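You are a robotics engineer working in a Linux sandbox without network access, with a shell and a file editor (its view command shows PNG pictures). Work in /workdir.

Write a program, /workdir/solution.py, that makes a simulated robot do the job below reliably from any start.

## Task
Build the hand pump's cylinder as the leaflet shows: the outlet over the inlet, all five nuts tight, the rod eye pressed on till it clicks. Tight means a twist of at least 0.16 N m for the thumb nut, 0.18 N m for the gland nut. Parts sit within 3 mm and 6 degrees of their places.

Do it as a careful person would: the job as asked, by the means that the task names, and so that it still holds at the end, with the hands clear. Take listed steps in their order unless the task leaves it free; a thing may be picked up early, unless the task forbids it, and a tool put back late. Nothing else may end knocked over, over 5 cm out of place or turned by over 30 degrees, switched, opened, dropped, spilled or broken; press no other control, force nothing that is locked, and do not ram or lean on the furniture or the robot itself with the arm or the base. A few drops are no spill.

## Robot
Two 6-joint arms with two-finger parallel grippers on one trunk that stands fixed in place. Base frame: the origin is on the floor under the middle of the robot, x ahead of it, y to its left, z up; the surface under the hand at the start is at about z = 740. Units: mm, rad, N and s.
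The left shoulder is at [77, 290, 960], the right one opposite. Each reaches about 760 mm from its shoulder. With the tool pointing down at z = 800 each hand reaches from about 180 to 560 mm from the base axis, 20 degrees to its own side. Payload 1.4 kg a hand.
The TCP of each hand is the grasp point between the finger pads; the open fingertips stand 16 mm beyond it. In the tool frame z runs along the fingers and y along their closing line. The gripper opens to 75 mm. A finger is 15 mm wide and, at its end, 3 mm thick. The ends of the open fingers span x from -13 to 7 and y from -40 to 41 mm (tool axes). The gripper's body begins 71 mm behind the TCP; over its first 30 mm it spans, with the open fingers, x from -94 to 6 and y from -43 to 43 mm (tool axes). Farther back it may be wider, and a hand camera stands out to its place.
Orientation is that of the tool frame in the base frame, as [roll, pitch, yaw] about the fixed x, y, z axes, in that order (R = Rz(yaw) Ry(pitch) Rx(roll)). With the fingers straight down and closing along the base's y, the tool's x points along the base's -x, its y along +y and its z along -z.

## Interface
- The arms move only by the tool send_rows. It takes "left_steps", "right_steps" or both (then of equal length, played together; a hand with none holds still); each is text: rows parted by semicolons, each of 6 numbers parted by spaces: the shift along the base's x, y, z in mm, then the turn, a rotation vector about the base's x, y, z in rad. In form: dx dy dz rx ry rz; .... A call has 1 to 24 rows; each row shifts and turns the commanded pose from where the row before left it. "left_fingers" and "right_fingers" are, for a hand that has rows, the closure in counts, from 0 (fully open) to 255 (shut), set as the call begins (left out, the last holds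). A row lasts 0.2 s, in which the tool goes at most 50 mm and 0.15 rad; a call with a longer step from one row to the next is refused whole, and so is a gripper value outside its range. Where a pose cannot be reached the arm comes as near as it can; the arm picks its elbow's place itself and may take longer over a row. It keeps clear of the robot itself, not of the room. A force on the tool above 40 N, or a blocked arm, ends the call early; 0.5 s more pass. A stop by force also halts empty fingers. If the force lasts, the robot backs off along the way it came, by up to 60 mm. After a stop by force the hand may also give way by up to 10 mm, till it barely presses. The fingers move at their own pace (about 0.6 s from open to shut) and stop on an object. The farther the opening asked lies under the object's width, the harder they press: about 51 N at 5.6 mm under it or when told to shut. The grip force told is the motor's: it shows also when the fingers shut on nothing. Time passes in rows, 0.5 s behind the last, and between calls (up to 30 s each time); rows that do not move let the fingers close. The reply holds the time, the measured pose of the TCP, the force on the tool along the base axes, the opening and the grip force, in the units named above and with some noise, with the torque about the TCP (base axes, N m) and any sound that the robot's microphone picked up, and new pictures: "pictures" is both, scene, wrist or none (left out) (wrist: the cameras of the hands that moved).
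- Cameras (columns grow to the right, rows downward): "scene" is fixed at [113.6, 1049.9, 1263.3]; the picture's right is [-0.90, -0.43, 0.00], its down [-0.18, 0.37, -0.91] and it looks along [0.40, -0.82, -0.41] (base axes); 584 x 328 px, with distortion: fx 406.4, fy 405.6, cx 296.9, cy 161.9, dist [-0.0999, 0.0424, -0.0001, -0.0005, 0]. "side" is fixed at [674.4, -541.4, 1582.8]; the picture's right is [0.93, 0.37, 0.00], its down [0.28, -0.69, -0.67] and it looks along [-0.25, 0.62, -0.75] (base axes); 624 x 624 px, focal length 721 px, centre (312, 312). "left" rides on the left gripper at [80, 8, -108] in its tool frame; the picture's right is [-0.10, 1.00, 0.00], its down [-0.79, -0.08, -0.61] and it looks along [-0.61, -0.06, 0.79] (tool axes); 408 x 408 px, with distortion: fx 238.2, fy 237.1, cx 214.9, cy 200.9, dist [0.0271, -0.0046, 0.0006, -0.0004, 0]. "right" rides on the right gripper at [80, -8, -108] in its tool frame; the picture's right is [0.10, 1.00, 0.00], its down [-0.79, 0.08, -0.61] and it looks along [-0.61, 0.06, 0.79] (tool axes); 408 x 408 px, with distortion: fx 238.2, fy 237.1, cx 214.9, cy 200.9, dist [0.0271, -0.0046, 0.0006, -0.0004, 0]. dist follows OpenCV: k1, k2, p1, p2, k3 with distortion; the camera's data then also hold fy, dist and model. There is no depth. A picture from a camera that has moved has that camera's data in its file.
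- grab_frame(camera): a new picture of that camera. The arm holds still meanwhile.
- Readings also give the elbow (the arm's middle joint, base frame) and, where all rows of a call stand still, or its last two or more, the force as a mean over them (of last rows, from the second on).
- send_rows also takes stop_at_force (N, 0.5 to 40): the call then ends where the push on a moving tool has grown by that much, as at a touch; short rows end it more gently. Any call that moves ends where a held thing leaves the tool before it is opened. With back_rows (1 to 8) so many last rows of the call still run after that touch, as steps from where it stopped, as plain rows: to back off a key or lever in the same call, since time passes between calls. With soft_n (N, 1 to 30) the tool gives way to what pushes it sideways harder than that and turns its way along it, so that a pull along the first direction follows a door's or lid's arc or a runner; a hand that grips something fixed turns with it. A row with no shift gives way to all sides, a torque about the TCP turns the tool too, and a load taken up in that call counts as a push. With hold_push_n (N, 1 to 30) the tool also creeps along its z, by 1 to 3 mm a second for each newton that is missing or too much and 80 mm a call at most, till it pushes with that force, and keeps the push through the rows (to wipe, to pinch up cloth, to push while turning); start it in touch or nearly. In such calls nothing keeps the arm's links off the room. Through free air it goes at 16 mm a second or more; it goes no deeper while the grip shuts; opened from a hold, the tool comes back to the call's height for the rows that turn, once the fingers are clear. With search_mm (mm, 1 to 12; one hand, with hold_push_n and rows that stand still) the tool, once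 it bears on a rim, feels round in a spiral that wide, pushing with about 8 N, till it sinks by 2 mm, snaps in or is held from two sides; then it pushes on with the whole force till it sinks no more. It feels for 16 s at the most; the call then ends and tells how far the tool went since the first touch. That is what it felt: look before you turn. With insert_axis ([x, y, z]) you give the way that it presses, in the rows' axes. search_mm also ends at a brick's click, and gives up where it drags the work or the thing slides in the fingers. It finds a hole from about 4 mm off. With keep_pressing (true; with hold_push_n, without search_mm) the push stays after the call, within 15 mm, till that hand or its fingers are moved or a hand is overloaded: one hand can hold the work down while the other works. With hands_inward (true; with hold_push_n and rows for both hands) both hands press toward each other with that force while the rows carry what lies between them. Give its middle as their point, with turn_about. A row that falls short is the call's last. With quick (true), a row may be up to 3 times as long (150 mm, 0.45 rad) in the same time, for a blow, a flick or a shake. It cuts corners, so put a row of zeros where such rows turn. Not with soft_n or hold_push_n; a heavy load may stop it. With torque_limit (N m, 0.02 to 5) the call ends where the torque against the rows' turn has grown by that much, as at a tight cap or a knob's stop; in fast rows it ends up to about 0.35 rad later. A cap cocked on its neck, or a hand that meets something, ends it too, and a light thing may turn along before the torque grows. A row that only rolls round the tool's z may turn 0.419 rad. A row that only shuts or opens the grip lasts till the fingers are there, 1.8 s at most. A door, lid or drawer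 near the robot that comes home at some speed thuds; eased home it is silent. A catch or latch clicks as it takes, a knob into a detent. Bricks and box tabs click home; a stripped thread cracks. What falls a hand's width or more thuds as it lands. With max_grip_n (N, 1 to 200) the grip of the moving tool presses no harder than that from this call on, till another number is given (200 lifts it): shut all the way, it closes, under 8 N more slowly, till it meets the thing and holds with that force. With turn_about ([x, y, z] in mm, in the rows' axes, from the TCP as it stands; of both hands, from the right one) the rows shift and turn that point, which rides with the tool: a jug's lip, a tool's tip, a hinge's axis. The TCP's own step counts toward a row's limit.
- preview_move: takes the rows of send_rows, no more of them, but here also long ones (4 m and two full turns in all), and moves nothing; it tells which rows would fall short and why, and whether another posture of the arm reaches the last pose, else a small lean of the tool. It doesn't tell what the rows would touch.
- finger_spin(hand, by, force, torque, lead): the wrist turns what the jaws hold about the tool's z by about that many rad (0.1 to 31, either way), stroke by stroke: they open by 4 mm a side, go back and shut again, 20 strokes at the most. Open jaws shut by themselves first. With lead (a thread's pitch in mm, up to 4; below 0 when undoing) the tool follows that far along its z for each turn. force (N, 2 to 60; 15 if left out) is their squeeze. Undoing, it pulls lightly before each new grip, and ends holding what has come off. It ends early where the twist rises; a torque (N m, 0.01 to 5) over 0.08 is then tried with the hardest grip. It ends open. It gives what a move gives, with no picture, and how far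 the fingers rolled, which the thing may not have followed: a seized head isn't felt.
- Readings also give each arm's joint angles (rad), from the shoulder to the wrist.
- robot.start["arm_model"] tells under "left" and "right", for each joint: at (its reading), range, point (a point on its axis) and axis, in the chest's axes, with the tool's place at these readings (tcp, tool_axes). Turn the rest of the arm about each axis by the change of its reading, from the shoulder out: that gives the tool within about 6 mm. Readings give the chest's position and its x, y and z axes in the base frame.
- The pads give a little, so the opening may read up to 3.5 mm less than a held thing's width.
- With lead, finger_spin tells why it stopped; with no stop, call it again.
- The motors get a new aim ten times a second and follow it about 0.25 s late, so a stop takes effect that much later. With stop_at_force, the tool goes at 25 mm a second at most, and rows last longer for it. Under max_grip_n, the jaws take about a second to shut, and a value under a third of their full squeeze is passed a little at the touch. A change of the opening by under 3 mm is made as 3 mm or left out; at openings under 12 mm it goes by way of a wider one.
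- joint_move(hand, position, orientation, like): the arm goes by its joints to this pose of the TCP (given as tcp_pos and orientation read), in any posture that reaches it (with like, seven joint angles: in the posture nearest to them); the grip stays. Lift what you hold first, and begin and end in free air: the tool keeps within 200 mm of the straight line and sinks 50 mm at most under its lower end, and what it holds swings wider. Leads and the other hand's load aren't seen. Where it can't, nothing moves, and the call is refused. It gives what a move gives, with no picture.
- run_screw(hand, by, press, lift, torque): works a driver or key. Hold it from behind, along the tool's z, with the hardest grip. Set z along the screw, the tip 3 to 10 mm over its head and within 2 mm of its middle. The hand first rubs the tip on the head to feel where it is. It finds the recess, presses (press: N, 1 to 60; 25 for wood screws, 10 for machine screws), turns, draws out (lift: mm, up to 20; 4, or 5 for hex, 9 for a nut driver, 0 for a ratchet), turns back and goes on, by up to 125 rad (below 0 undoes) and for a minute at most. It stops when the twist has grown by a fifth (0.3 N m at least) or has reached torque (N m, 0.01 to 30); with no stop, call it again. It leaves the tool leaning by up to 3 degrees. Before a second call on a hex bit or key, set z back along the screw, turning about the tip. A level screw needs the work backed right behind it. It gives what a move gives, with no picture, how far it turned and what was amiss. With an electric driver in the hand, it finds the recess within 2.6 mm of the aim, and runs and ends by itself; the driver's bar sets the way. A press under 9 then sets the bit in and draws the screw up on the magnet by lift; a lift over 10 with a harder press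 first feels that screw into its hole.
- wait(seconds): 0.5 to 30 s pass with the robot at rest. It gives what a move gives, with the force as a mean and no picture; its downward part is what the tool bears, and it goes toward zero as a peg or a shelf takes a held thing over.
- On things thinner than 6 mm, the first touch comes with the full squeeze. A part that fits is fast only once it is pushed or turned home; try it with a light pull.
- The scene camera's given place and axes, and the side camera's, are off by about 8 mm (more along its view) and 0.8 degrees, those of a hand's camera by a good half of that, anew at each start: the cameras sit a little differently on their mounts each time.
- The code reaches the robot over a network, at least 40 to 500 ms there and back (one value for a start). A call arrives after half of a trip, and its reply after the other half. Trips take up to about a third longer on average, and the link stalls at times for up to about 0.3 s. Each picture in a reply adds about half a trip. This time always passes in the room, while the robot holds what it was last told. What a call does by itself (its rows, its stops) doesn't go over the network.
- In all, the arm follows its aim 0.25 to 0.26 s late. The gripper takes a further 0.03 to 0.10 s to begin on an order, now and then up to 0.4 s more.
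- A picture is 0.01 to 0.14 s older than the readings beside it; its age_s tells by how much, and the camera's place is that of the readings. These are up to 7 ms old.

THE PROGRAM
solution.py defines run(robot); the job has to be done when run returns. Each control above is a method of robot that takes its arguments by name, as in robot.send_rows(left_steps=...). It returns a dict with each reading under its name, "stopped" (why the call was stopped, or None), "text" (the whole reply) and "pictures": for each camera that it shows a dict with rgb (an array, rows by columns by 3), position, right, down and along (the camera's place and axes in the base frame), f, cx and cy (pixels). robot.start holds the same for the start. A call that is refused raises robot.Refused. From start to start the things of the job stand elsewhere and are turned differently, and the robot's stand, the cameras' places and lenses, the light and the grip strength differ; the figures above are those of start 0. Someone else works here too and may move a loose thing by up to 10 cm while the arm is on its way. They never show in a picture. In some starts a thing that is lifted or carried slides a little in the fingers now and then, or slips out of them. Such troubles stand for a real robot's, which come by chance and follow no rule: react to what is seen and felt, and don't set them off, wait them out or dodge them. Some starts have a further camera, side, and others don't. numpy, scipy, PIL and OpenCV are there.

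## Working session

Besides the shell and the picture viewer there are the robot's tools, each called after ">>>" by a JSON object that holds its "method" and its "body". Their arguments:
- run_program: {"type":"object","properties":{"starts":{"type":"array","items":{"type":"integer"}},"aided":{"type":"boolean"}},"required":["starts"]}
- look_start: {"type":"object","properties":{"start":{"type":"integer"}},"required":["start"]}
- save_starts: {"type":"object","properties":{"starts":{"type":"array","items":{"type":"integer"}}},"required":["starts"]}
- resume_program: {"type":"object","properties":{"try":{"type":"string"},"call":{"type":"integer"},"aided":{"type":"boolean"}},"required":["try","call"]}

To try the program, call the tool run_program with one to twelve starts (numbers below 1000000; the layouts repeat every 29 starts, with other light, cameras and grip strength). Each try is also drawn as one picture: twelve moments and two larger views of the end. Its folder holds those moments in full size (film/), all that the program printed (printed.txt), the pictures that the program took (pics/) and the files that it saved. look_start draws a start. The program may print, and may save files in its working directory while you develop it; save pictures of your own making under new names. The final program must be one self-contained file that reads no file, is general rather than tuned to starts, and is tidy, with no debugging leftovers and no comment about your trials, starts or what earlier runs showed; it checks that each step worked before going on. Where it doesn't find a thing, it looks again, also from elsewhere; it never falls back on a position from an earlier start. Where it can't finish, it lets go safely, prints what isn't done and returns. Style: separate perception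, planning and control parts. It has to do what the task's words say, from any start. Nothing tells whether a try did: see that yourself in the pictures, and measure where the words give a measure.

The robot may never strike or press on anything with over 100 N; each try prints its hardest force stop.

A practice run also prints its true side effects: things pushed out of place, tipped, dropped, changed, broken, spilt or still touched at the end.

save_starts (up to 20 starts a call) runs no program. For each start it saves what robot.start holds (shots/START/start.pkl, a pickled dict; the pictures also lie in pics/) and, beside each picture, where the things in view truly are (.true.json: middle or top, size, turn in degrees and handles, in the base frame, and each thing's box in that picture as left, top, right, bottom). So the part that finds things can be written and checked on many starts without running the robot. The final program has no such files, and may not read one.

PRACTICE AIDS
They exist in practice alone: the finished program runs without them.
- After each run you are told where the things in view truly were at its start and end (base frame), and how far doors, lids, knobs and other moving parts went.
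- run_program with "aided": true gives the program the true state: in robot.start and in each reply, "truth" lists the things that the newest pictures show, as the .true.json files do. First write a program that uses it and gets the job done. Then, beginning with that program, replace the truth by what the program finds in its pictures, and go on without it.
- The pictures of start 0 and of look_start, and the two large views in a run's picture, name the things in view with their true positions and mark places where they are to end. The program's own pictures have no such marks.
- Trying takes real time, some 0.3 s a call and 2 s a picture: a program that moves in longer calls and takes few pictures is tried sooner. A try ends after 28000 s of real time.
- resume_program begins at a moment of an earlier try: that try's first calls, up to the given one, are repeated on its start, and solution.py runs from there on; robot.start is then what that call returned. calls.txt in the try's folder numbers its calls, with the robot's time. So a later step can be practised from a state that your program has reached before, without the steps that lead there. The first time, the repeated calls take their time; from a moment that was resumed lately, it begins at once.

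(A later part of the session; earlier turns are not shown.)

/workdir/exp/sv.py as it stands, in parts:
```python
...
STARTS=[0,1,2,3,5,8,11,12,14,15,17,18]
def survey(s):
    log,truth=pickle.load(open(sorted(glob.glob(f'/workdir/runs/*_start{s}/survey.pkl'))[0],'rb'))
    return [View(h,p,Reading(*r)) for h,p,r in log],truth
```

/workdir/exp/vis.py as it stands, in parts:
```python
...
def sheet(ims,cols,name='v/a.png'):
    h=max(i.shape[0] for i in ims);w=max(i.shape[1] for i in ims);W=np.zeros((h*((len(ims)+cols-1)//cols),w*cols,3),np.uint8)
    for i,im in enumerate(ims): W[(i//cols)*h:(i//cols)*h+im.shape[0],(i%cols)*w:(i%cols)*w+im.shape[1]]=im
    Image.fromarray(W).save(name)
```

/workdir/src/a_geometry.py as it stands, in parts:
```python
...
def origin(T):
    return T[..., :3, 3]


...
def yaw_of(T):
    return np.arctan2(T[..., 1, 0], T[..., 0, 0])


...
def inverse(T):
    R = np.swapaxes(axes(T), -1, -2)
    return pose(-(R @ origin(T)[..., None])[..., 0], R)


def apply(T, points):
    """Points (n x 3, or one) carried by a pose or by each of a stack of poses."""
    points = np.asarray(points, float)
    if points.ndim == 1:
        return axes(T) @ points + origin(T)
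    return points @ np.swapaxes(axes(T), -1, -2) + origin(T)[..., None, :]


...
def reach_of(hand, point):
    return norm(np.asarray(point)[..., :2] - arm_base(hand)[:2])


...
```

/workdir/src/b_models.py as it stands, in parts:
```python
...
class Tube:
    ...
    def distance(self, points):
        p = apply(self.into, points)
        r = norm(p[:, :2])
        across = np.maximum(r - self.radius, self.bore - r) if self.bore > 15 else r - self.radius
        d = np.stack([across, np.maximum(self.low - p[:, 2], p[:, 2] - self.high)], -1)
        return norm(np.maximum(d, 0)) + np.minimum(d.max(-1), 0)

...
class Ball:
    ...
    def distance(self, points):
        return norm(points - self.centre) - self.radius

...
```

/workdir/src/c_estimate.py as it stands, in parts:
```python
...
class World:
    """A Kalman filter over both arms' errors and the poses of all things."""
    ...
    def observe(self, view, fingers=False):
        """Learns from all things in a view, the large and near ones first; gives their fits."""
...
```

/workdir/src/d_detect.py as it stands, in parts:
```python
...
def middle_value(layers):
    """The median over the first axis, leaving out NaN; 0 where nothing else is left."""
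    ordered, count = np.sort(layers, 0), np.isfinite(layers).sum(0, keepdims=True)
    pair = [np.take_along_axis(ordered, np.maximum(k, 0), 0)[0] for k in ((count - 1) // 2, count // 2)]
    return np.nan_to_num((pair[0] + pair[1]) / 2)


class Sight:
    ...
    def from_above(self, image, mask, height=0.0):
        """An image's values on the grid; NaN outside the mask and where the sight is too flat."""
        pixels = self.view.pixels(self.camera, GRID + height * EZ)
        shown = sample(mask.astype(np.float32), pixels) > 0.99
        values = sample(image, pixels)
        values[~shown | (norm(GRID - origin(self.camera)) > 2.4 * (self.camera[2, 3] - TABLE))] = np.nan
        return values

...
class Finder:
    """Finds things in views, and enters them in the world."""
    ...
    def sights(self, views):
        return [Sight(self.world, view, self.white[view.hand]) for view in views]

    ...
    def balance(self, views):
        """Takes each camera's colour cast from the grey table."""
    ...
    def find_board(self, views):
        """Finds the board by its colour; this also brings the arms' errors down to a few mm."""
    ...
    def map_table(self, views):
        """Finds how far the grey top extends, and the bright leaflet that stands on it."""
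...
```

```bash
cd /workdir && for f in lib dev ins nut mock x3 sv d1 lay; do echo "#### $f"; cat exp/$f.py; done
```

```text
#### lib
import sys,pickle,glob,time,json,os
for _f in sorted(glob.glob('/workdir/src/*.py')): exec(compile(open(_f).read(),_f,'exec'))
from PIL import Image
np.set_printoptions(precision=2,suppress=True,linewidth=170)
NAME={'valve ball':'ball','barrel seal':'barrel seal','clear barrel':'barrel','pump piston':'piston','valve disc':'disc','cylinder head':'head','gland seal':'gland seal','rubber buffer':'buffer','thumb nut':'thumb nut','gland nut':'gland nut','rod eye':'eye','cylinder foot':'foot','parts board':'board'}
def true_things(truth):
    out=[]
    for t in truth:
        k=NAME.get(t['name'])
        if not k: continue
        T=pose([*t['centre'][:2],t['foot_top_z'][0]],about(EZ,np.radians(t['yaw'])))
        if k=='board': T[2,3]=740
        if k in('foot','head'): T=T@pose([-12.5,0,0])
        if not any(o[0]==k and norm(origin(o[1])-origin(T))<.1 for o in out): out.append((k,T,t))
    return out
def shot_truth(s): return true_things([t for f in glob.glob(f'/workdir/shots/{s}/pics/*.true.json') for t in json.load(open(f))['things']])
def sheet(ims,cols,name='/workdir/v/a.png'):
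    h=max(i.shape[0] for i in ims);w=max(i.shape[1] for i in ims);W=np.zeros((h*((len(ims)+cols-1)//cols),w*cols,3),np.uint8)
    for i,im in enumerate(ims): W[(i//cols)*h:(i//cols)*h+im.shape[0],(i%cols)*w:(i%cols)*w+im.shape[1]]=im
    Image.fromarray(W).save(name)
def overlay(W,v,k=2,gamma=.7,fingers=True):
    im=cv2.resize((255*(v.rgb/255.)**gamma).astype(np.uint8),None,fx=k,fy=k,interpolation=cv2.INTER_CUBIC);cam=W.camera_of(v)
    for t in W.things+[v.hand]*fingers:
        o=W.outline(v,t.shapes if t!=v.hand else [FingerPair(v.reading.width)],W.pose_of(t),t)
        for u in v.pixels(cam,o.points): cv2.circle(im,tuple((((u+.5)*k-.5)*16).astype(int)),10,(0,255,0),-1,cv2.LINE_AA,4)
    return im
def read_pose(o,h): return pose(o[h+'_tcp_pos'],Rotation.from_euler('xyz',o[h+'_orientation']).as_matrix())
#### dev
from lib import *
import lib
class Spy:
    """counts calls, logs replies, reports unusual text"""
    def __init__(s,robot): s.r=robot;s.start=robot.start;s.n=0;s.Refused=robot.Refused;s.truth=[];s.clock=0
    def __getattr__(s,name):
        f=getattr(s.r,name)
        def call(**k):
            o=f(**k);s.n+=1;s.clock=o.get('clock',s.clock)
            if o.get('truth'): s.truth=true_things(o['truth'])
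            extra=[l for l in o['text'].split('\n') if l and not l.startswith(('left_','right_','chest','clock','stops so','left joints allow','right joints allow','truth'))]
            if extra: print(f'[{s.n}]',' | '.join(extra)[:330])
            return o
        return call
def save(job,name):
    spy=job.robot;job.robot=None
    for a in job.arms.values(): a.robot=None;a.reply={k:v for k,v in a.reply.items() if k!='pictures'}
    pickle.dump((spy.n,job),open(f'ck_{name}.pkl','wb'));job.robot=spy
    for a in job.arms.values(): a.robot=spy
    print(f'== checkpoint {name} call {spy.n} t={spy.clock}')
def load(robot,path):
    n,job=pickle.load(open(path,'rb'));job.robot=Spy(robot);job.robot.n=n
    for a in job.arms.values(): a.robot=job.robot
    for t in job.world.things: t.shapes,t.surface=SHAPES[t.kind],SURFACE[t.kind]
    return job
def tell(job,*kinds):
    T=job.robot.truth
    for k,P,t in T:
        if k in kinds: print('   true',k,t['centre'],'z',t['foot_top_z'],'tilt',t['tilt'],'yaw',t['yaw'])
def snap(job,hand,name): Image.fromarray(overlay(job.world,job.arms[hand].view)).save(f'o_{name}.png')
def boot(robot,cls=None):
    spy=Spy(robot);job=(cls or Hands)(spy);W=job.world;rng=np.random.default_rng(0)
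    for k,T,t in true_things(robot.start['truth']):
        if t['tilt'] or k=='eye': continue
        W.add(k,T,[1.5,1.5,.3],.002,.02)
    for h in SIDE:
        a=job.arms[h];W.observe(a.view,True);s=SIDE[h]
        for hd,r,z,pitch,roll,lean in [(-.9,300,970,-.2,0,0),(-.5,330,985,.25,.9,0),(-.2,300,960,-.1,-1.2,.2),(.1,290,960,-.3,.3,-.3),(-.6,330,965,0,0,.4),(-.4,300,960,-.2,1.4,0)]:
            p=arm_base(h)*[1,1,0]+about(EZ,hd*s)@[r,0,z];q=job.planner.joints(h,pose(p,about(about(EZ,hd*s)@EX,lean*s)@tool_axes(hd*s,pitch,roll*s)))
            q=np.clip(q,JOINT_LOW+.04,JOINT_HIGH-.04)
            if h=='left' and hd==-.9: job.park('right')
            job.travel_to(h,q,look=True);W.observe(a.view,True)
        job.park(h)
    return job
def state(a,tag=''):
    r=a.reply;h=a.hand
    print(f'  {tag} t={r["clock"]} tool',origin(a.tool()),'lag',(a.lag*1e3).round(),'F',np.array(r[h+'_force']),'w',a.width)
def rel_of(job,th):
    W=job.world;T=inverse(W.pose_of(W.the('foot')))@W.pose_of(th);return np.r_[origin(T),np.degrees(T[:2,2])]
def brief(job,*kinds):
    T=job.robot.truth;return ' | '.join(f"{k} {[int(v) for v in t['centre']]} z{int(t['foot_top_z'][0])} tilt{t['tilt']}" for k,P,t in T if k in kinds)
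def loose_look(job,a,th):
    job.world.loosen(th,.3,.01);a.look()

def resync(a):
    r=a.reply;o=a.robot.joint_move(hand=a.hand,position=list(r[a.hand+'_tcp_pos']),orientation=list(r[a.hand+'_orientation']));a.aim=read_pose(r,a.hand);a.take(o)
def near(job,kind,p):
    T=[(norm(origin(P)[:2]-p[:2]),t) for k,P,t in job.robot.truth if k==kind]
    if not T: return None
    t=min(T,key=lambda x:x[0])[1];return f"{[int(v) for v in t['centre']]} z{int(t['foot_top_z'][0])} tilt{t['tilt']} yaw{t['yaw']}"
#### ins
from dev import *
class Ins:
    def __init__(s,job,th,hand,goal):
        s.job,s.W,s.th,s.a=job,job.world,th,job.arms[hand];s.F=s.W.the('foot');s.rel=inverse(s.W.pose_of(s.F))@goal;s.bias=np.zeros(3)
    def tool(s,z):
        T=s.rel.copy();T[2,3]=z;return s.W.pose_of(s.F)@T@inverse(s.th.local)
    def z(s): return rel_of(s.job,s.th)[2]
    def say(s,tag): print(' ',tag,s.a.reply[s.a.hand+'_force'],rel_of(s.job,s.th),near(s.job,s.th.kind,origin(s.W.pose_of(s.th))))
    def look(s,loose=True):
        if loose: s.W.loosen(s.th,.15,.005,.005)
        s.a.look()
    def above(s,z):
        s.job.travel(s.a.hand,s.tool(z),look=True);s.W.observe(s.a.view)
    def enter(s,entry,deep=3.5):
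        a=s.a
        for attempt in range(7):
            dry=attempt==0
            a.poise(shifted(s.tool(entry+11),s.bias),shifted(s.tool(entry),s.bias))
            z=entry+2 if dry else entry-deep
            a.line(shifted(s.tool(z),s.bias),5,free=dry);s.look(not dry);s.say(f'enter{attempt}')
            miss=origin(a.tool())-origin(s.tool(z))
            if dry: s.bias=-.5*miss
            elif s.z()<entry-deep/2: return True
            else:
                a.press([s.tool(s.z()-1)]*6,-4*EZ,1);s.look();s.say('press')
                if s.z()<entry-deep/2: return True
            a.line(s.tool(entry+11),6,free=False)
    def wander(s,force,radius):
        t=np.linspace(0,1,22);ang=np.random.uniform(0,6.3)+np.arange(22)*1.0;r=(.5+(radius-.5)*t)*(t<1)
        T=shifted(s.tool(s.z()-1.5),np.c_[r*np.cos(ang),r*np.sin(ang),0*r])
        s.a.drive(s.a.model.joints(T),free=False,force=force);s.look();s.say('wander')
    def enter2(s,entry,deep=3):
        a=s.a;a.poise(s.tool(entry+11),s.tool(entry));a.line(s.tool(entry+.5),5,free=False);s.look();s.say('touch')
        for k in range(5):
            s.wander(1.5,2.2+.4*k)
            if s.z()<entry-deep/2: return True
    def push(s,goal,most=25):
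        force,step=0,8
        while s.z()>goal+.8 and force<most:
            z=s.z();to=max(z-step,goal-1)
            s.a.press([s.tool(h) for h in np.r_[np.linspace(z,to,5),to]],-force*EZ,1);s.look();s.say(f'push f={force:.0f} to={to:.1f}')
            short=s.z()-to
            force=max(0,force+np.clip(.5*short+1.5*(z-s.z()<1),-5,5));step=np.clip(2*(z-s.z()),2,20)
    def release(s,seat,up):
        th,a=s.th,s.a;a.line(a.tool(),free=False);a.set_grip(GRIPS[th.kind].width+7);T=s.rel.copy();T[2,3]=seat
        s.W.place(th,T,[.4,.4,1.5],.006,.02,carrier=s.F);a.rise(up,8,look=True);f=s.W.observe(a.view)[th];print(' released',f and f.quality,rel_of(s.job,th),brief(s.job,th.kind,'foot'))
def fetch(job,kind,z,top,hands=('left',),angles=None,at=(0,0),th=None):
    W=job.world;th=th or W.the(kind);c,g,goal=job.choose(th,[(W.pose_of(W.the('foot'))@pose([*at,z]),0)],TABLE+top,hands,angles)
    print(kind,round(c,2),'pitch',np.degrees(np.arccos(min(1,-g.hold[2,2]))).round(),origin(g.hold));job.take(th,g);return Ins(job,th,g.hand,goal)
def enter3(s,entry,deep=3.5):
    a=s.a;goal=lambda z:(lambda:s.tool(z));bias=np.zeros(3)
    for attempt in range(8):
        a.poise(shifted(s.tool(entry+12),bias),shifted(s.tool(entry),bias))
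        a.line(shifted(s.tool(entry+1.5),bias),5,look=True);s.W.observe(a.view)
        miss=origin(a.tool())-origin(s.tool(entry+1.5));print('   miss',miss.round(1))
        if norm(miss[:2])<.7+.15*attempt:
            a.line(shifted(s.tool(entry-deep),bias),3,free=False);s.look();s.say('peck')
            for k in range(2):
                if s.z()<entry-deep/2: return True
                s.wander(1.5,1.6+.8*k)
            if s.z()<entry-deep/2: return True
        else: bias-=np.clip(miss,-2,2)/(attempt*.5+1.5)
        a.line(s.tool(entry+12),6,free=False)
#### nut
from ins import *
class Turn:
    def __init__(s,job,nut,hand='left'):
        s.job,s.W,s.nut,s.a=job,job.world,nut,job.arms[hand];s.grip=GRIPS[nut.kind];best=None
        for pitch in np.radians([0,10,20]):
            s.pitch=pitch;psi=heading(hand,origin(s.W.pose_of(nut)))+np.radians(np.arange(-130,131,5.))
            q=job.planner.joints(hand,s.tool(psi));ok=joint_room(q)>.04
            ok[ok]=job.planner.clearance(hand,q[ok],s.grip.width+9,[nut])>3
            runs=[list(g) for k,g in itertools.groupby(range(len(ok)),ok.__getitem__) if k];r=max(runs,key=len,default=[0])
            if best is None or len(r)>best[0]+3: best=len(r),pitch,psi[r[-1]],psi[r[0]]
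        _,s.pitch,s.hi,s.lo=best
    def tool(s,psi,dz=0):
        p=apply(s.W.pose_of(s.nut),s.grip.point)+np.asarray(dz)[...,None]*EZ
        return pose(p,tool_axes(psi,s.pitch))@pose([.5,0,s.grip.depth-17])
    def path(s,a,b,step,dz=0):
        n=1+int(abs(b-a)/step);t=np.r_[np.linspace(0,1,n+1)[1:],1]
        return s.a.model.joints(s.tool(a+(b-a)*t,dz*t))
    def say(s,tag):
        a=s.a;h=a.hand;p=origin(s.W.pose_of(s.nut));c=apply(a.tool(),[-.5,0,17-s.grip.depth])-apply(s.W.pose_of(s.nut),s.grip.point)
        print(f'  {tag} t={a.reply["clock"]} off',c.round(1),'lag56',(a.lag[4:]*1e3).round(),'tau6',round(float(jacobian(h,a.joints())[:,5]@np.r_[np.array(a.reply[h+'_force'])/1000,a.reply[h+'_wrist_torque']]),3),'F',a.reply[h+'_force'],'Tz',a.reply[h+'_wrist_torque'][2],'w',a.width,near(s.job,s.nut.kind,p) if a.reply.get('pictures') else '')
    def stroke(s,grip,force=0,step=.4,look=True,**o):
        a=s.a;c,_=a.led(s.path(s.hi,s.lo,step,-(s.hi-s.lo)/6.28));c-=force*jacobian(a.hand,c[-1])[2]/1000/STIFFNESS
        st=a.send(np.vstack([joints_for(a.hand,a.aim),c]),0,look,quick=step>.14,max_grip_n=grip,**o)
        if look: s.W.loosen(s.nut,[0,0,.6]);s.W.observe(a.view)
        return st
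    def back(s):
        a=s.a;lo=s.psi();c,_=a.led(s.path(lo,s.hi,.4));a.send(np.vstack([joints_for(a.hand,a.aim),c]),s.grip.width+9,quick=True)
    def psi(s):
        y=s.a.tool()[:3,1];return s.hi+wrap(np.arctan2(y[1],y[0])-np.pi/2-s.hi+2.5)-2.5
    def go(s):
        s.job.travel(s.a.hand,s.tool(s.hi,48),opening=s.grip.width+9,look=True);s.W.observe(s.a.view);s.job.descend(s.a,lambda:s.tool(s.hi),25,1)
#### mock
"""kinematic stand-in for the robot; no pictures"""
from lib import *
import lib
class Refused(Exception): pass
class Mock:
    Refused=Refused
    def __init__(s,n):
        s.start=pickle.load(open(f'/workdir/shots/{n}/start.pkl','rb'));s.start['truth']=[t for k,T,t in shot_truth(n)]
        s.aim={h:read_pose(s.start,h) for h in SIDE};s.q={h:joints_for(h,s.aim[h]) for h in SIDE};s.w={h:75. for h in SIDE};s.t=0;s.pics=0;s.calls=0
        s.d=np.array([6,19,16,13,13,13])/1e3;s.held=lambda h:0
    def reply(s,hands=()):
        o=dict(stopped=None,text='',clock=round(s.t,1),pictures={h:s.start['pictures'][h] for h in hands});s.pics+=len(hands);s.calls+=1
        for h in SIDE:
            T=forward(h,s.q[h]);o[h+'_tcp_pos']=origin(T).round(1);o[h+'_orientation']=Rotation.from_matrix(axes(T)).as_euler('xyz').round(3);o[h+'_grip_width']=s.w[h]
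            o[h+'_force']=np.zeros(3);o[h+'_wrist_torque']=np.zeros(3)
        return o
    def send_rows(s,pictures='none',**k):
        hs=[h for h in SIDE if h+'_steps' in k]
        for h in hs:
            rows=np.array([[float(v) for v in r.split()] for r in k[h+'_steps'].split(';')]);f=3 if k.get('quick') else 1
            if len(rows)>24 or not np.isfinite(rows).all() or norm(rows[:,:3]).max()>50*f or norm(rows[:,3:]).max()>.15*f: raise Refused(str(rows))
            for r in rows:
                s.aim[h]=nudged(s.aim[h],r);c=joints_for(h,s.aim[h])
                if not np.isfinite(c).all(): print('OUT OF REACH');continue
                s.q[h]=np.clip(s.q[h],c-s.d,c+s.d)
            if h+'_fingers' in k: s.w[h]=max(75*(1-k[h+'_fingers']/255),s.held(h) if k[h+'_fingers']>250 else 0);s.t+=.8
        s.t+=.2*len(rows)+.8
        return s.reply(hs if pictures!='none' else ())
def blind():
    good=Fit(np.zeros(6),None,None,np.float64(.8),50,np.float64(1))
    World.observe=lambda self,view,fingers=False:{t:good for t in self.things}
    World.measure=lambda self,view,body,least=0:good
    View.__init__=lambda self,hand,picture,reading:self.__dict__.update(hand=hand,reading=reading)
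    import dev;dev.snap=lambda *a:None;dev.save=lambda *a:None
if __name__=='__main__':
    import importlib;blind();m=Mock(int(sys.argv[2]));t=time.time();importlib.import_module(sys.argv[1]).run(m);print('robot time',m.t,'calls',m.calls,'pics',m.pics,'cpu',time.time()-t)
#### x3
from dev import *
POSES=[(-0.95,290,975,-0.25,0,0),(-0.95,330,985,0.3,0,0),(-0.55,300,970,-0.05,-1.0,0.15),(-0.35,320,985,0.3,0,0),(-0.3,260,970,-0.3,0.2,-0.25),(0.0,270,975,-0.05,1.0,0),(0.25,260,985,0.25,0,0),
 (-0.3,430,970,0.3,0.3,0),(-0.65,450,970,0.3,0,0),(-0.95,440,970,0.3,-0.2,0)]
def run(robot):
    spy=Spy(robot);job=Hands(spy);W=job.world;log=[];truth={}
    def keep(a):
        log.append((a.hand,{k:v for k,v in a.reply['pictures'][a.hand].items()},a.view.reading))
        for t in a.reply.get('truth') or []: truth[t['name'],tuple(np.round(np.array(t['centre'])/4))]=t
    for h in SIDE: keep(job.arms[h])
    job.park('right')
    for h in SIDE:
        a=job.arms[h];s=SIDE[h]
        for hd,r,z,pitch,roll,lean in POSES:
            p=arm_base(h)*[1,1,0]+about(EZ,hd*s)@[r,0,z];q=job.planner.joints(h,pose(p,about(about(EZ,hd*s)@EX,lean*s)@tool_axes(hd*s,pitch,roll*s)))
            q=np.clip(q,JOINT_LOW+.04,JOINT_HIGH-.04)
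            job.travel_to(h,q,look=True);keep(a)
        job.park(h)
    pickle.dump(([(h,p,tuple(r)) for h,p,r in log],list(truth.values())),open('survey.pkl','wb'))
    print([(t['centre'],t['yaw'],t['size']) for t in truth.values() if 'leaf' in t['name']])
#### sv
from lib import *
STARTS=[0,1,2,3,5,8,11,12,14,15,17,18]
def survey(s):
    log,truth=pickle.load(open(sorted(glob.glob(f'/workdir/runs/*_start{s}/survey.pkl'))[0],'rb'))
    return [View(h,p,Reading(*r)) for h,p,r in log],truth
#### d1
from sv import *
def report(s,W,truth,scores):
    TT=true_things(truth);big=[(k,T) for k,T,t in TT if k in LARGE+['board'] and W.every(k)]
    M=cv2.estimateAffinePartial2D(np.array([origin(T)[:2] for k,T in big]),np.array([origin(W.the(k).local)[:2] for k,T in big]),method=cv2.LMEDS)[0];out=[]
    for k,T,t in TT:
        if k=='board': continue
        p=M@np.r_[origin(T)[:2],1];th=min(W.every(k),key=lambda x:norm(W.middle_of(x)[:2]-p),default=None)
        if th is None: out.append(f'{k} MISSING');continue
        e=norm(W.middle_of(th)[:2]-p);tl=np.degrees(tilt_of(th.local));tt=0 if k=='ball' else min(t['tilt'],180-t['tilt']) if k in TWO_WAY else t['tilt']
        dy=np.degrees(wrap(yaw_of(th.local)-yaw_of(T))) if k in('foot','head') else 0
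        if e>4.5 or (k!='ball' and abs(tl-tt)>7) or abs(dy)>4 or 5<tt<85: out.append(f'{k} e={e:.0f} tilt {tl:.0f}/{tt} dyaw {dy:.0f}')
    print(s,scores,'\n    ',' | '.join(out),flush=True)
def one(s):
    V,truth=survey(s);t0=time.time();W=World(MOUNTS);F=Finder(W);sc=''
    for v in V: W.observe(v,True)
    F.balance(V);F.find_board(V);F.map_table(V)
    for kind in LARGE: g=F.guess_large(V,kind);F.enter(V,g);sc+=f'{g.score*100:.0f} '
    sc+=f't={time.time()-t0:.0f} '
    for p in F.spots(V):
        if not W.missing(): break
        if F.explained(p): continue
        g=F.guess_small(V,p);o=[x for x in F.dbg if x.kind!=g.kind]
        sc+=f'{"".join(w[:2] for w in (g.kind or "-").split())}{g.score*100:.0f}/{o[0].score*100 if o else 0:.0f} '
        if g.score>.35 and g.kind in W.missing(): F.enter(V,g)
    report(s,W,truth,sc+f't={time.time()-t0:.0f}')
if __name__=='__main__':
    import multiprocessing as mp;cv2.setNumThreads(1)
    mp.Pool(2).map(one,[int(a) for a in sys.argv[1:]] or STARTS,1)
#### lay
from lib import *
def raw(s):
    out=[]
    for f in glob.glob(f'/workdir/shots/{s}/pics/*.true.json'):
        for t in json.load(open(f))['things']:
            if not any(o['name']==t['name'] and o['centre']==t['centre'] for o in out): out.append(t)
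    return out
if __name__=='__main__':
    ims=[]
    print([t for t in raw(0) if 'leaflet' in t['name'] or 'eye' in t['name']],{t['name'] for s in range(29) for t in raw(s)})
    for s in range(29):
        im=np.full((230,390,3),255,np.uint8);P=lambda p:np.int32(np.c_[(950-np.atleast_2d(p)[:,1])/4,(900-np.atleast_2d(p)[:,0])/4])
        for h in SIDE:
            for r in (350,680): cv2.circle(im,tuple(P(arm_base(h))[0]),r//4,(200,200,255),1)
        cv2.line(im,tuple(P([170,440])[0]),tuple(P([170,-440])[0]),(0,0,0))
        for t in raw(s):
            if 'leaflet' in t['name']: cv2.polylines(im,[P(apply(pose(t['centre'],about(EZ,np.radians(t['yaw']))),[[-210,-96,0],[210,-96,0],[210,96,0],[-210,96,0]]))],True,(0,150,0))
        for k,T,t in shot_truth(s):
            h=cv2.convexHull(P(apply(T,SURFACE[k])));c={'foot':(255,0,0),'head':(0,0,255),'barrel':(0,200,200),'piston':(200,0,200),'board':(200,150,50),'eye':(230,200,0)}.get(k,(0,0,0))
            cv2.polylines(im,[h],True,c,1 if k=='board' else 2)
        cv2.putText(im,str(s),(5,20),0,.6,(0,0,0));im[:,-1]=0;im[-1]=0;ims.append(im)
    sheet(ims,5)
```

```bash
cd /workdir && python3 exp/lay.py | cut -c1-900; ls start0/pics; ls runs | tail -20
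```

```text
[{'name': 'rod eye', 'centre': [401.0, -175.0, 761.0], 'size': [18.0, 18.0, 32.0], 'yaw': 140.0, 'tilt': 90, 'foot_top_z': [752.0, 770.0], 'box': [216, 466, 236, 493]}] {'barrel seal', 'gland seal', 'gland nut', 'rod eye', 'rubber buffer', 'clear barrel', 'parts board', 'thumb nut', 'cylinder foot', 'valve ball', 'valve disc', 'cylinder head', 'pump piston'}
000_left.json
000_left.png
000_right.json
000_right.png
000_scene.json
000_scene.png
000_side.json
000_side.png
021_start26
022_start26
023_start26
024_start26
025_start26
026_start26
027_start26
028_start26
029_start0
029_start1
029_start11
029_start12
029_start14
029_start15
029_start17
029_start18
029_start2
029_start3
029_start5
029_start8
```

View /workdir/start0/pics/000_side.png

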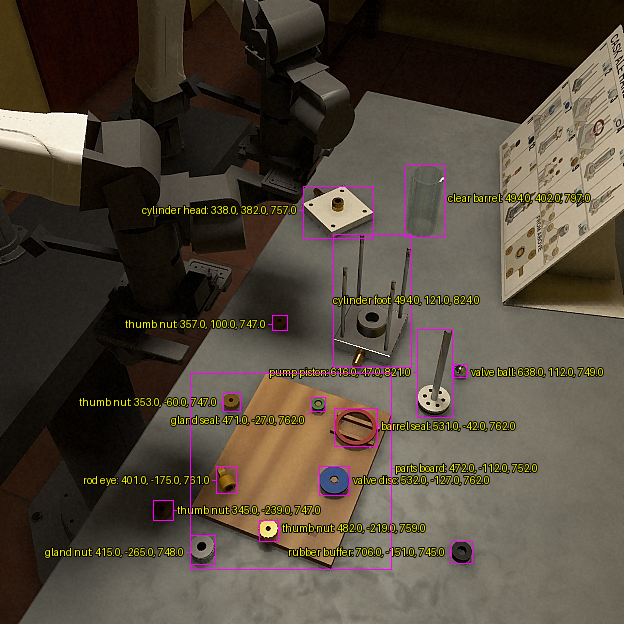

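View /workdir/v/a.png

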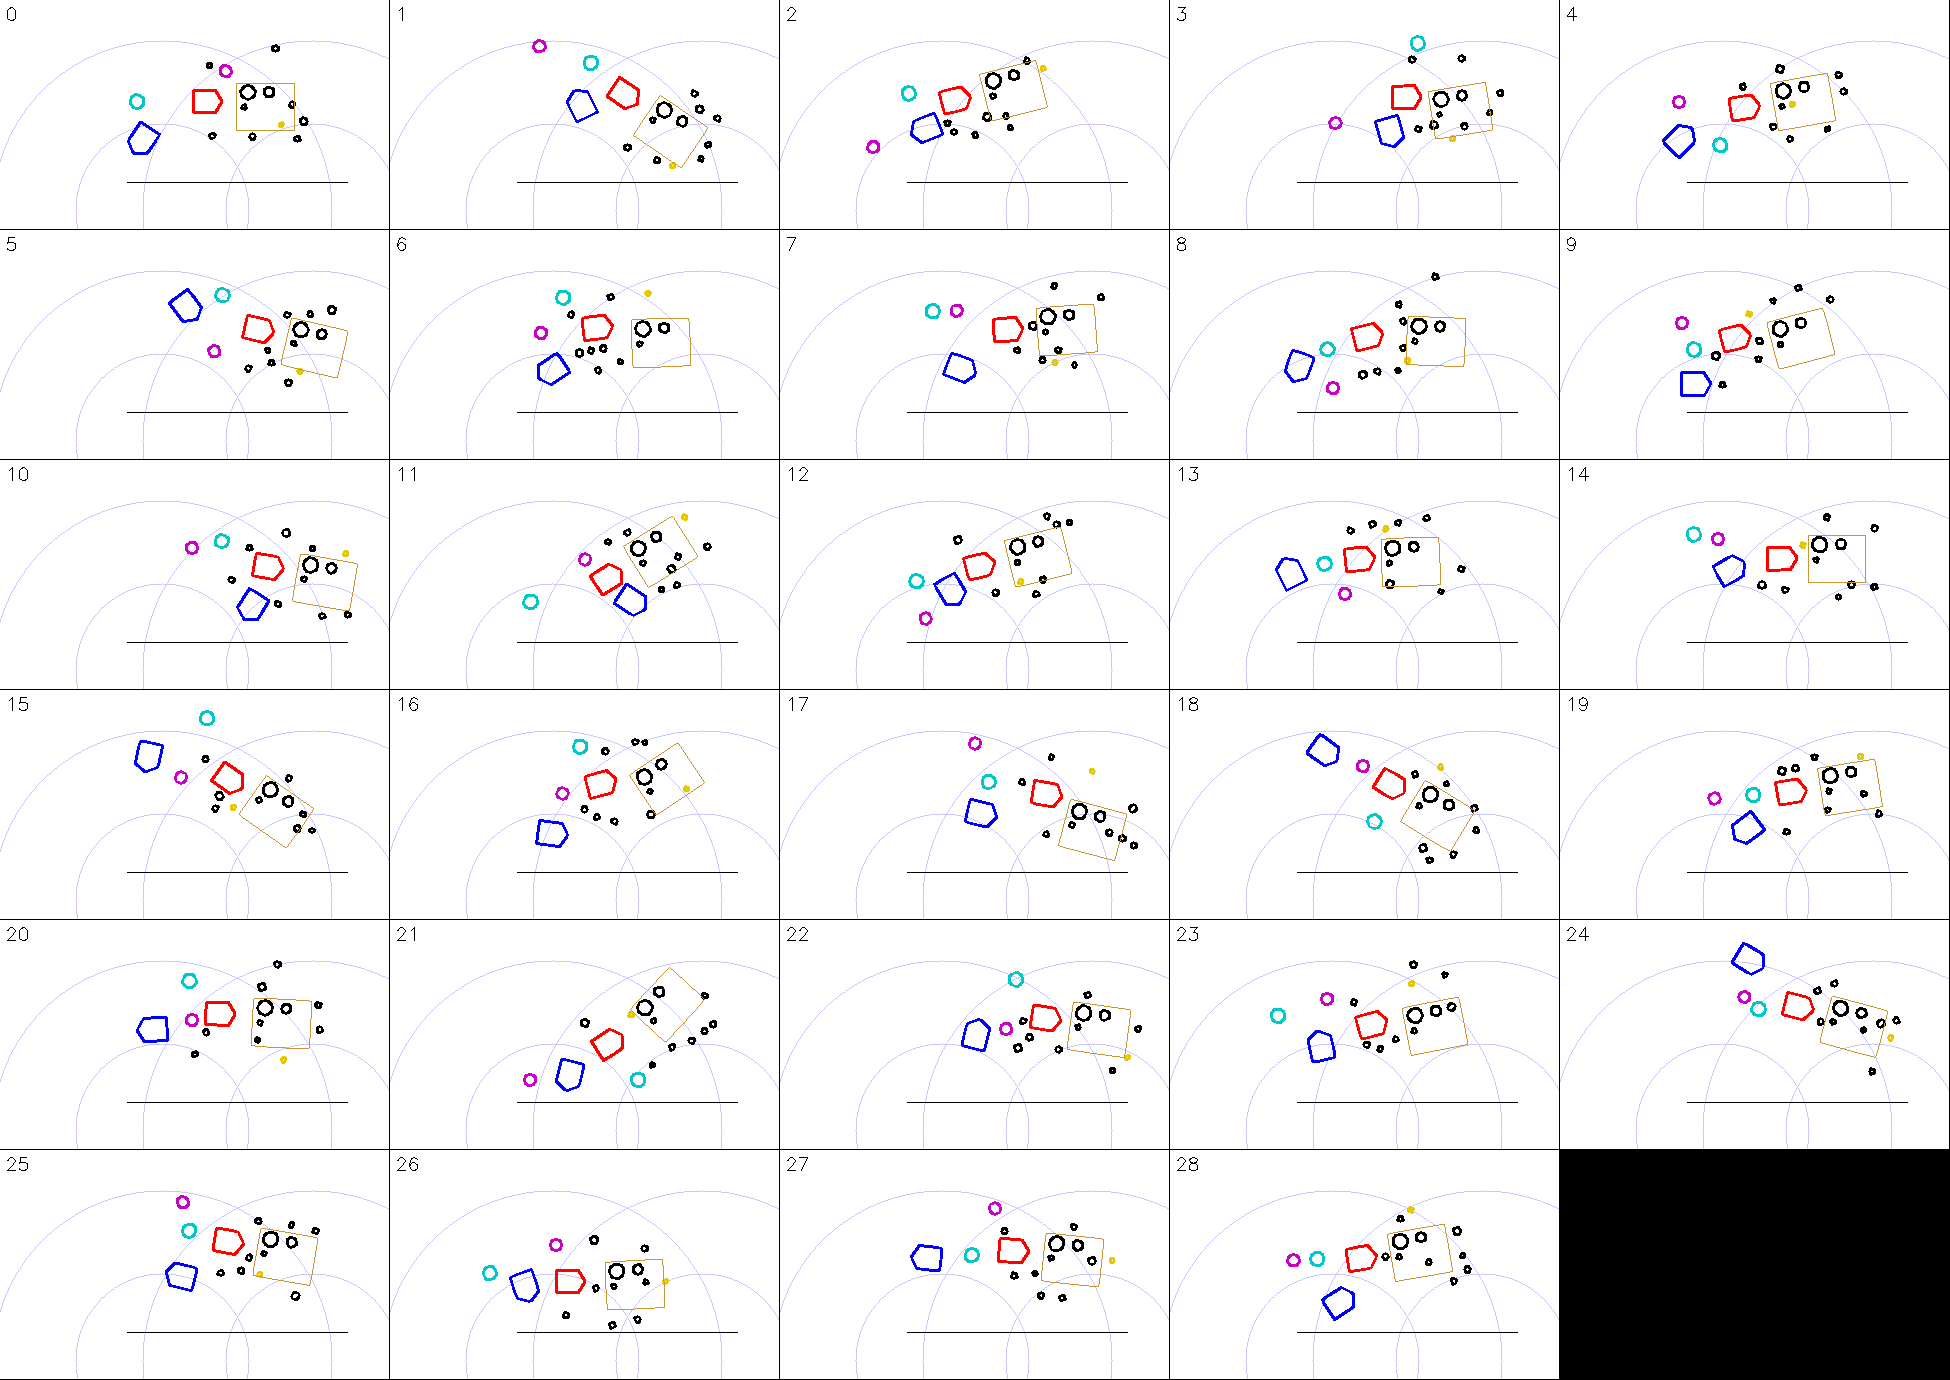

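```bash
cd /workdir && cat > exp/d4.py <<'EOF'
from sv import *
import resource
def one(s):
    V,truth=survey(s);W=World(MOUNTS);F=Finder(W)
    for v in V: W.observe(v,True)
    F.balance(V);F.find_board(V);F.map_table(V)
    pic=middle_value(np.array([x.from_above(x.colours,x.past_hand) for x in F.sights(V)]))
    im=np.clip(pic*1.5,0,255).astype(np.uint8);im[(W.table_room>0)&(W.table_room<5)]=(255,0,0)
    for h in SIDE: im[abs(reach_of(h,GRID)-340)<2]=(0,0,255)
    for f in W.fixtures: im[abs(f.distance(GRID.reshape(-1,3)+EZ*3).reshape(GRID.shape[:2]))<2]=(0,255,0)
    b=W.the('board').local
    print(s,origin(b),np.degrees(yaw_of(b)).round(),[apply(inverse(b),f.corners[:2]).round()[:,:2].tolist() for f in W.fixtures],resource.getrusage(0).ru_maxrss//1000)
    return cv2.resize(im[::-1,::-1],None,fx=.62,fy=.62,interpolation=cv2.INTER_AREA)
import multiprocessing as mp;cv2.setNumThreads(1)
sheet(mp.Pool(2).map(one,STARTS,1),4)
EOF
time python3 exp/d4.py
```

```text
0 [ 468.87 -111.86  740.  ] 90.0 [[[390.0, -197.0], [824.0, -103.0]]] 416
2 [536.85   7.67 739.99] 103.0 [[[303.0, -204.0], [747.0, -218.0]]] 419
8 [ 460.06 -112.2   740.  ] 88.0 [[[384.0, -172.0], [821.0, -94.0]]] 420
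12 [509.   -79.99 740.  ] 103.0 [[[211.0, -274.0], [655.0, -262.0]]] 423
14 [ 494.52 -153.9   740.01] 90.0 [[[306.0, -193.0], [745.0, -257.0]]] 424
17 [ 340.73 -301.41  740.01] 76.0 [[[212.0, -305.0], [656.0, -302.0]]] 425
1 [ 371.82 -171.95  740.  ] 56.0 [[[168.0, -199.0], [609.0, -145.0]]] 417
3 [ 460.78 -208.95  740.01] 99.0 [[[291.0, -211.0], [735.0, -226.0]]] 418
5 [ 424.77 -315.82  740.01] 76.0 [[[320.0, -221.0], [756.0, -303.0]]] 421
11 [ 536.66 -137.53  739.98] 122.0 [[[255.0, -261.0], [699.0, -274.0]]] 422
15 [ 414.26 -159.6   739.99] 55.0 [[[172.0, -262.0], [615.0, -285.0]]] 424
18 [ 392.42 -122.7   740.01] 59.0 [[[369.0, -166.0], [812.0, -128.0]]] 424
real	0m39.088s
user	1m13.305s
sys	0m2.692s
```

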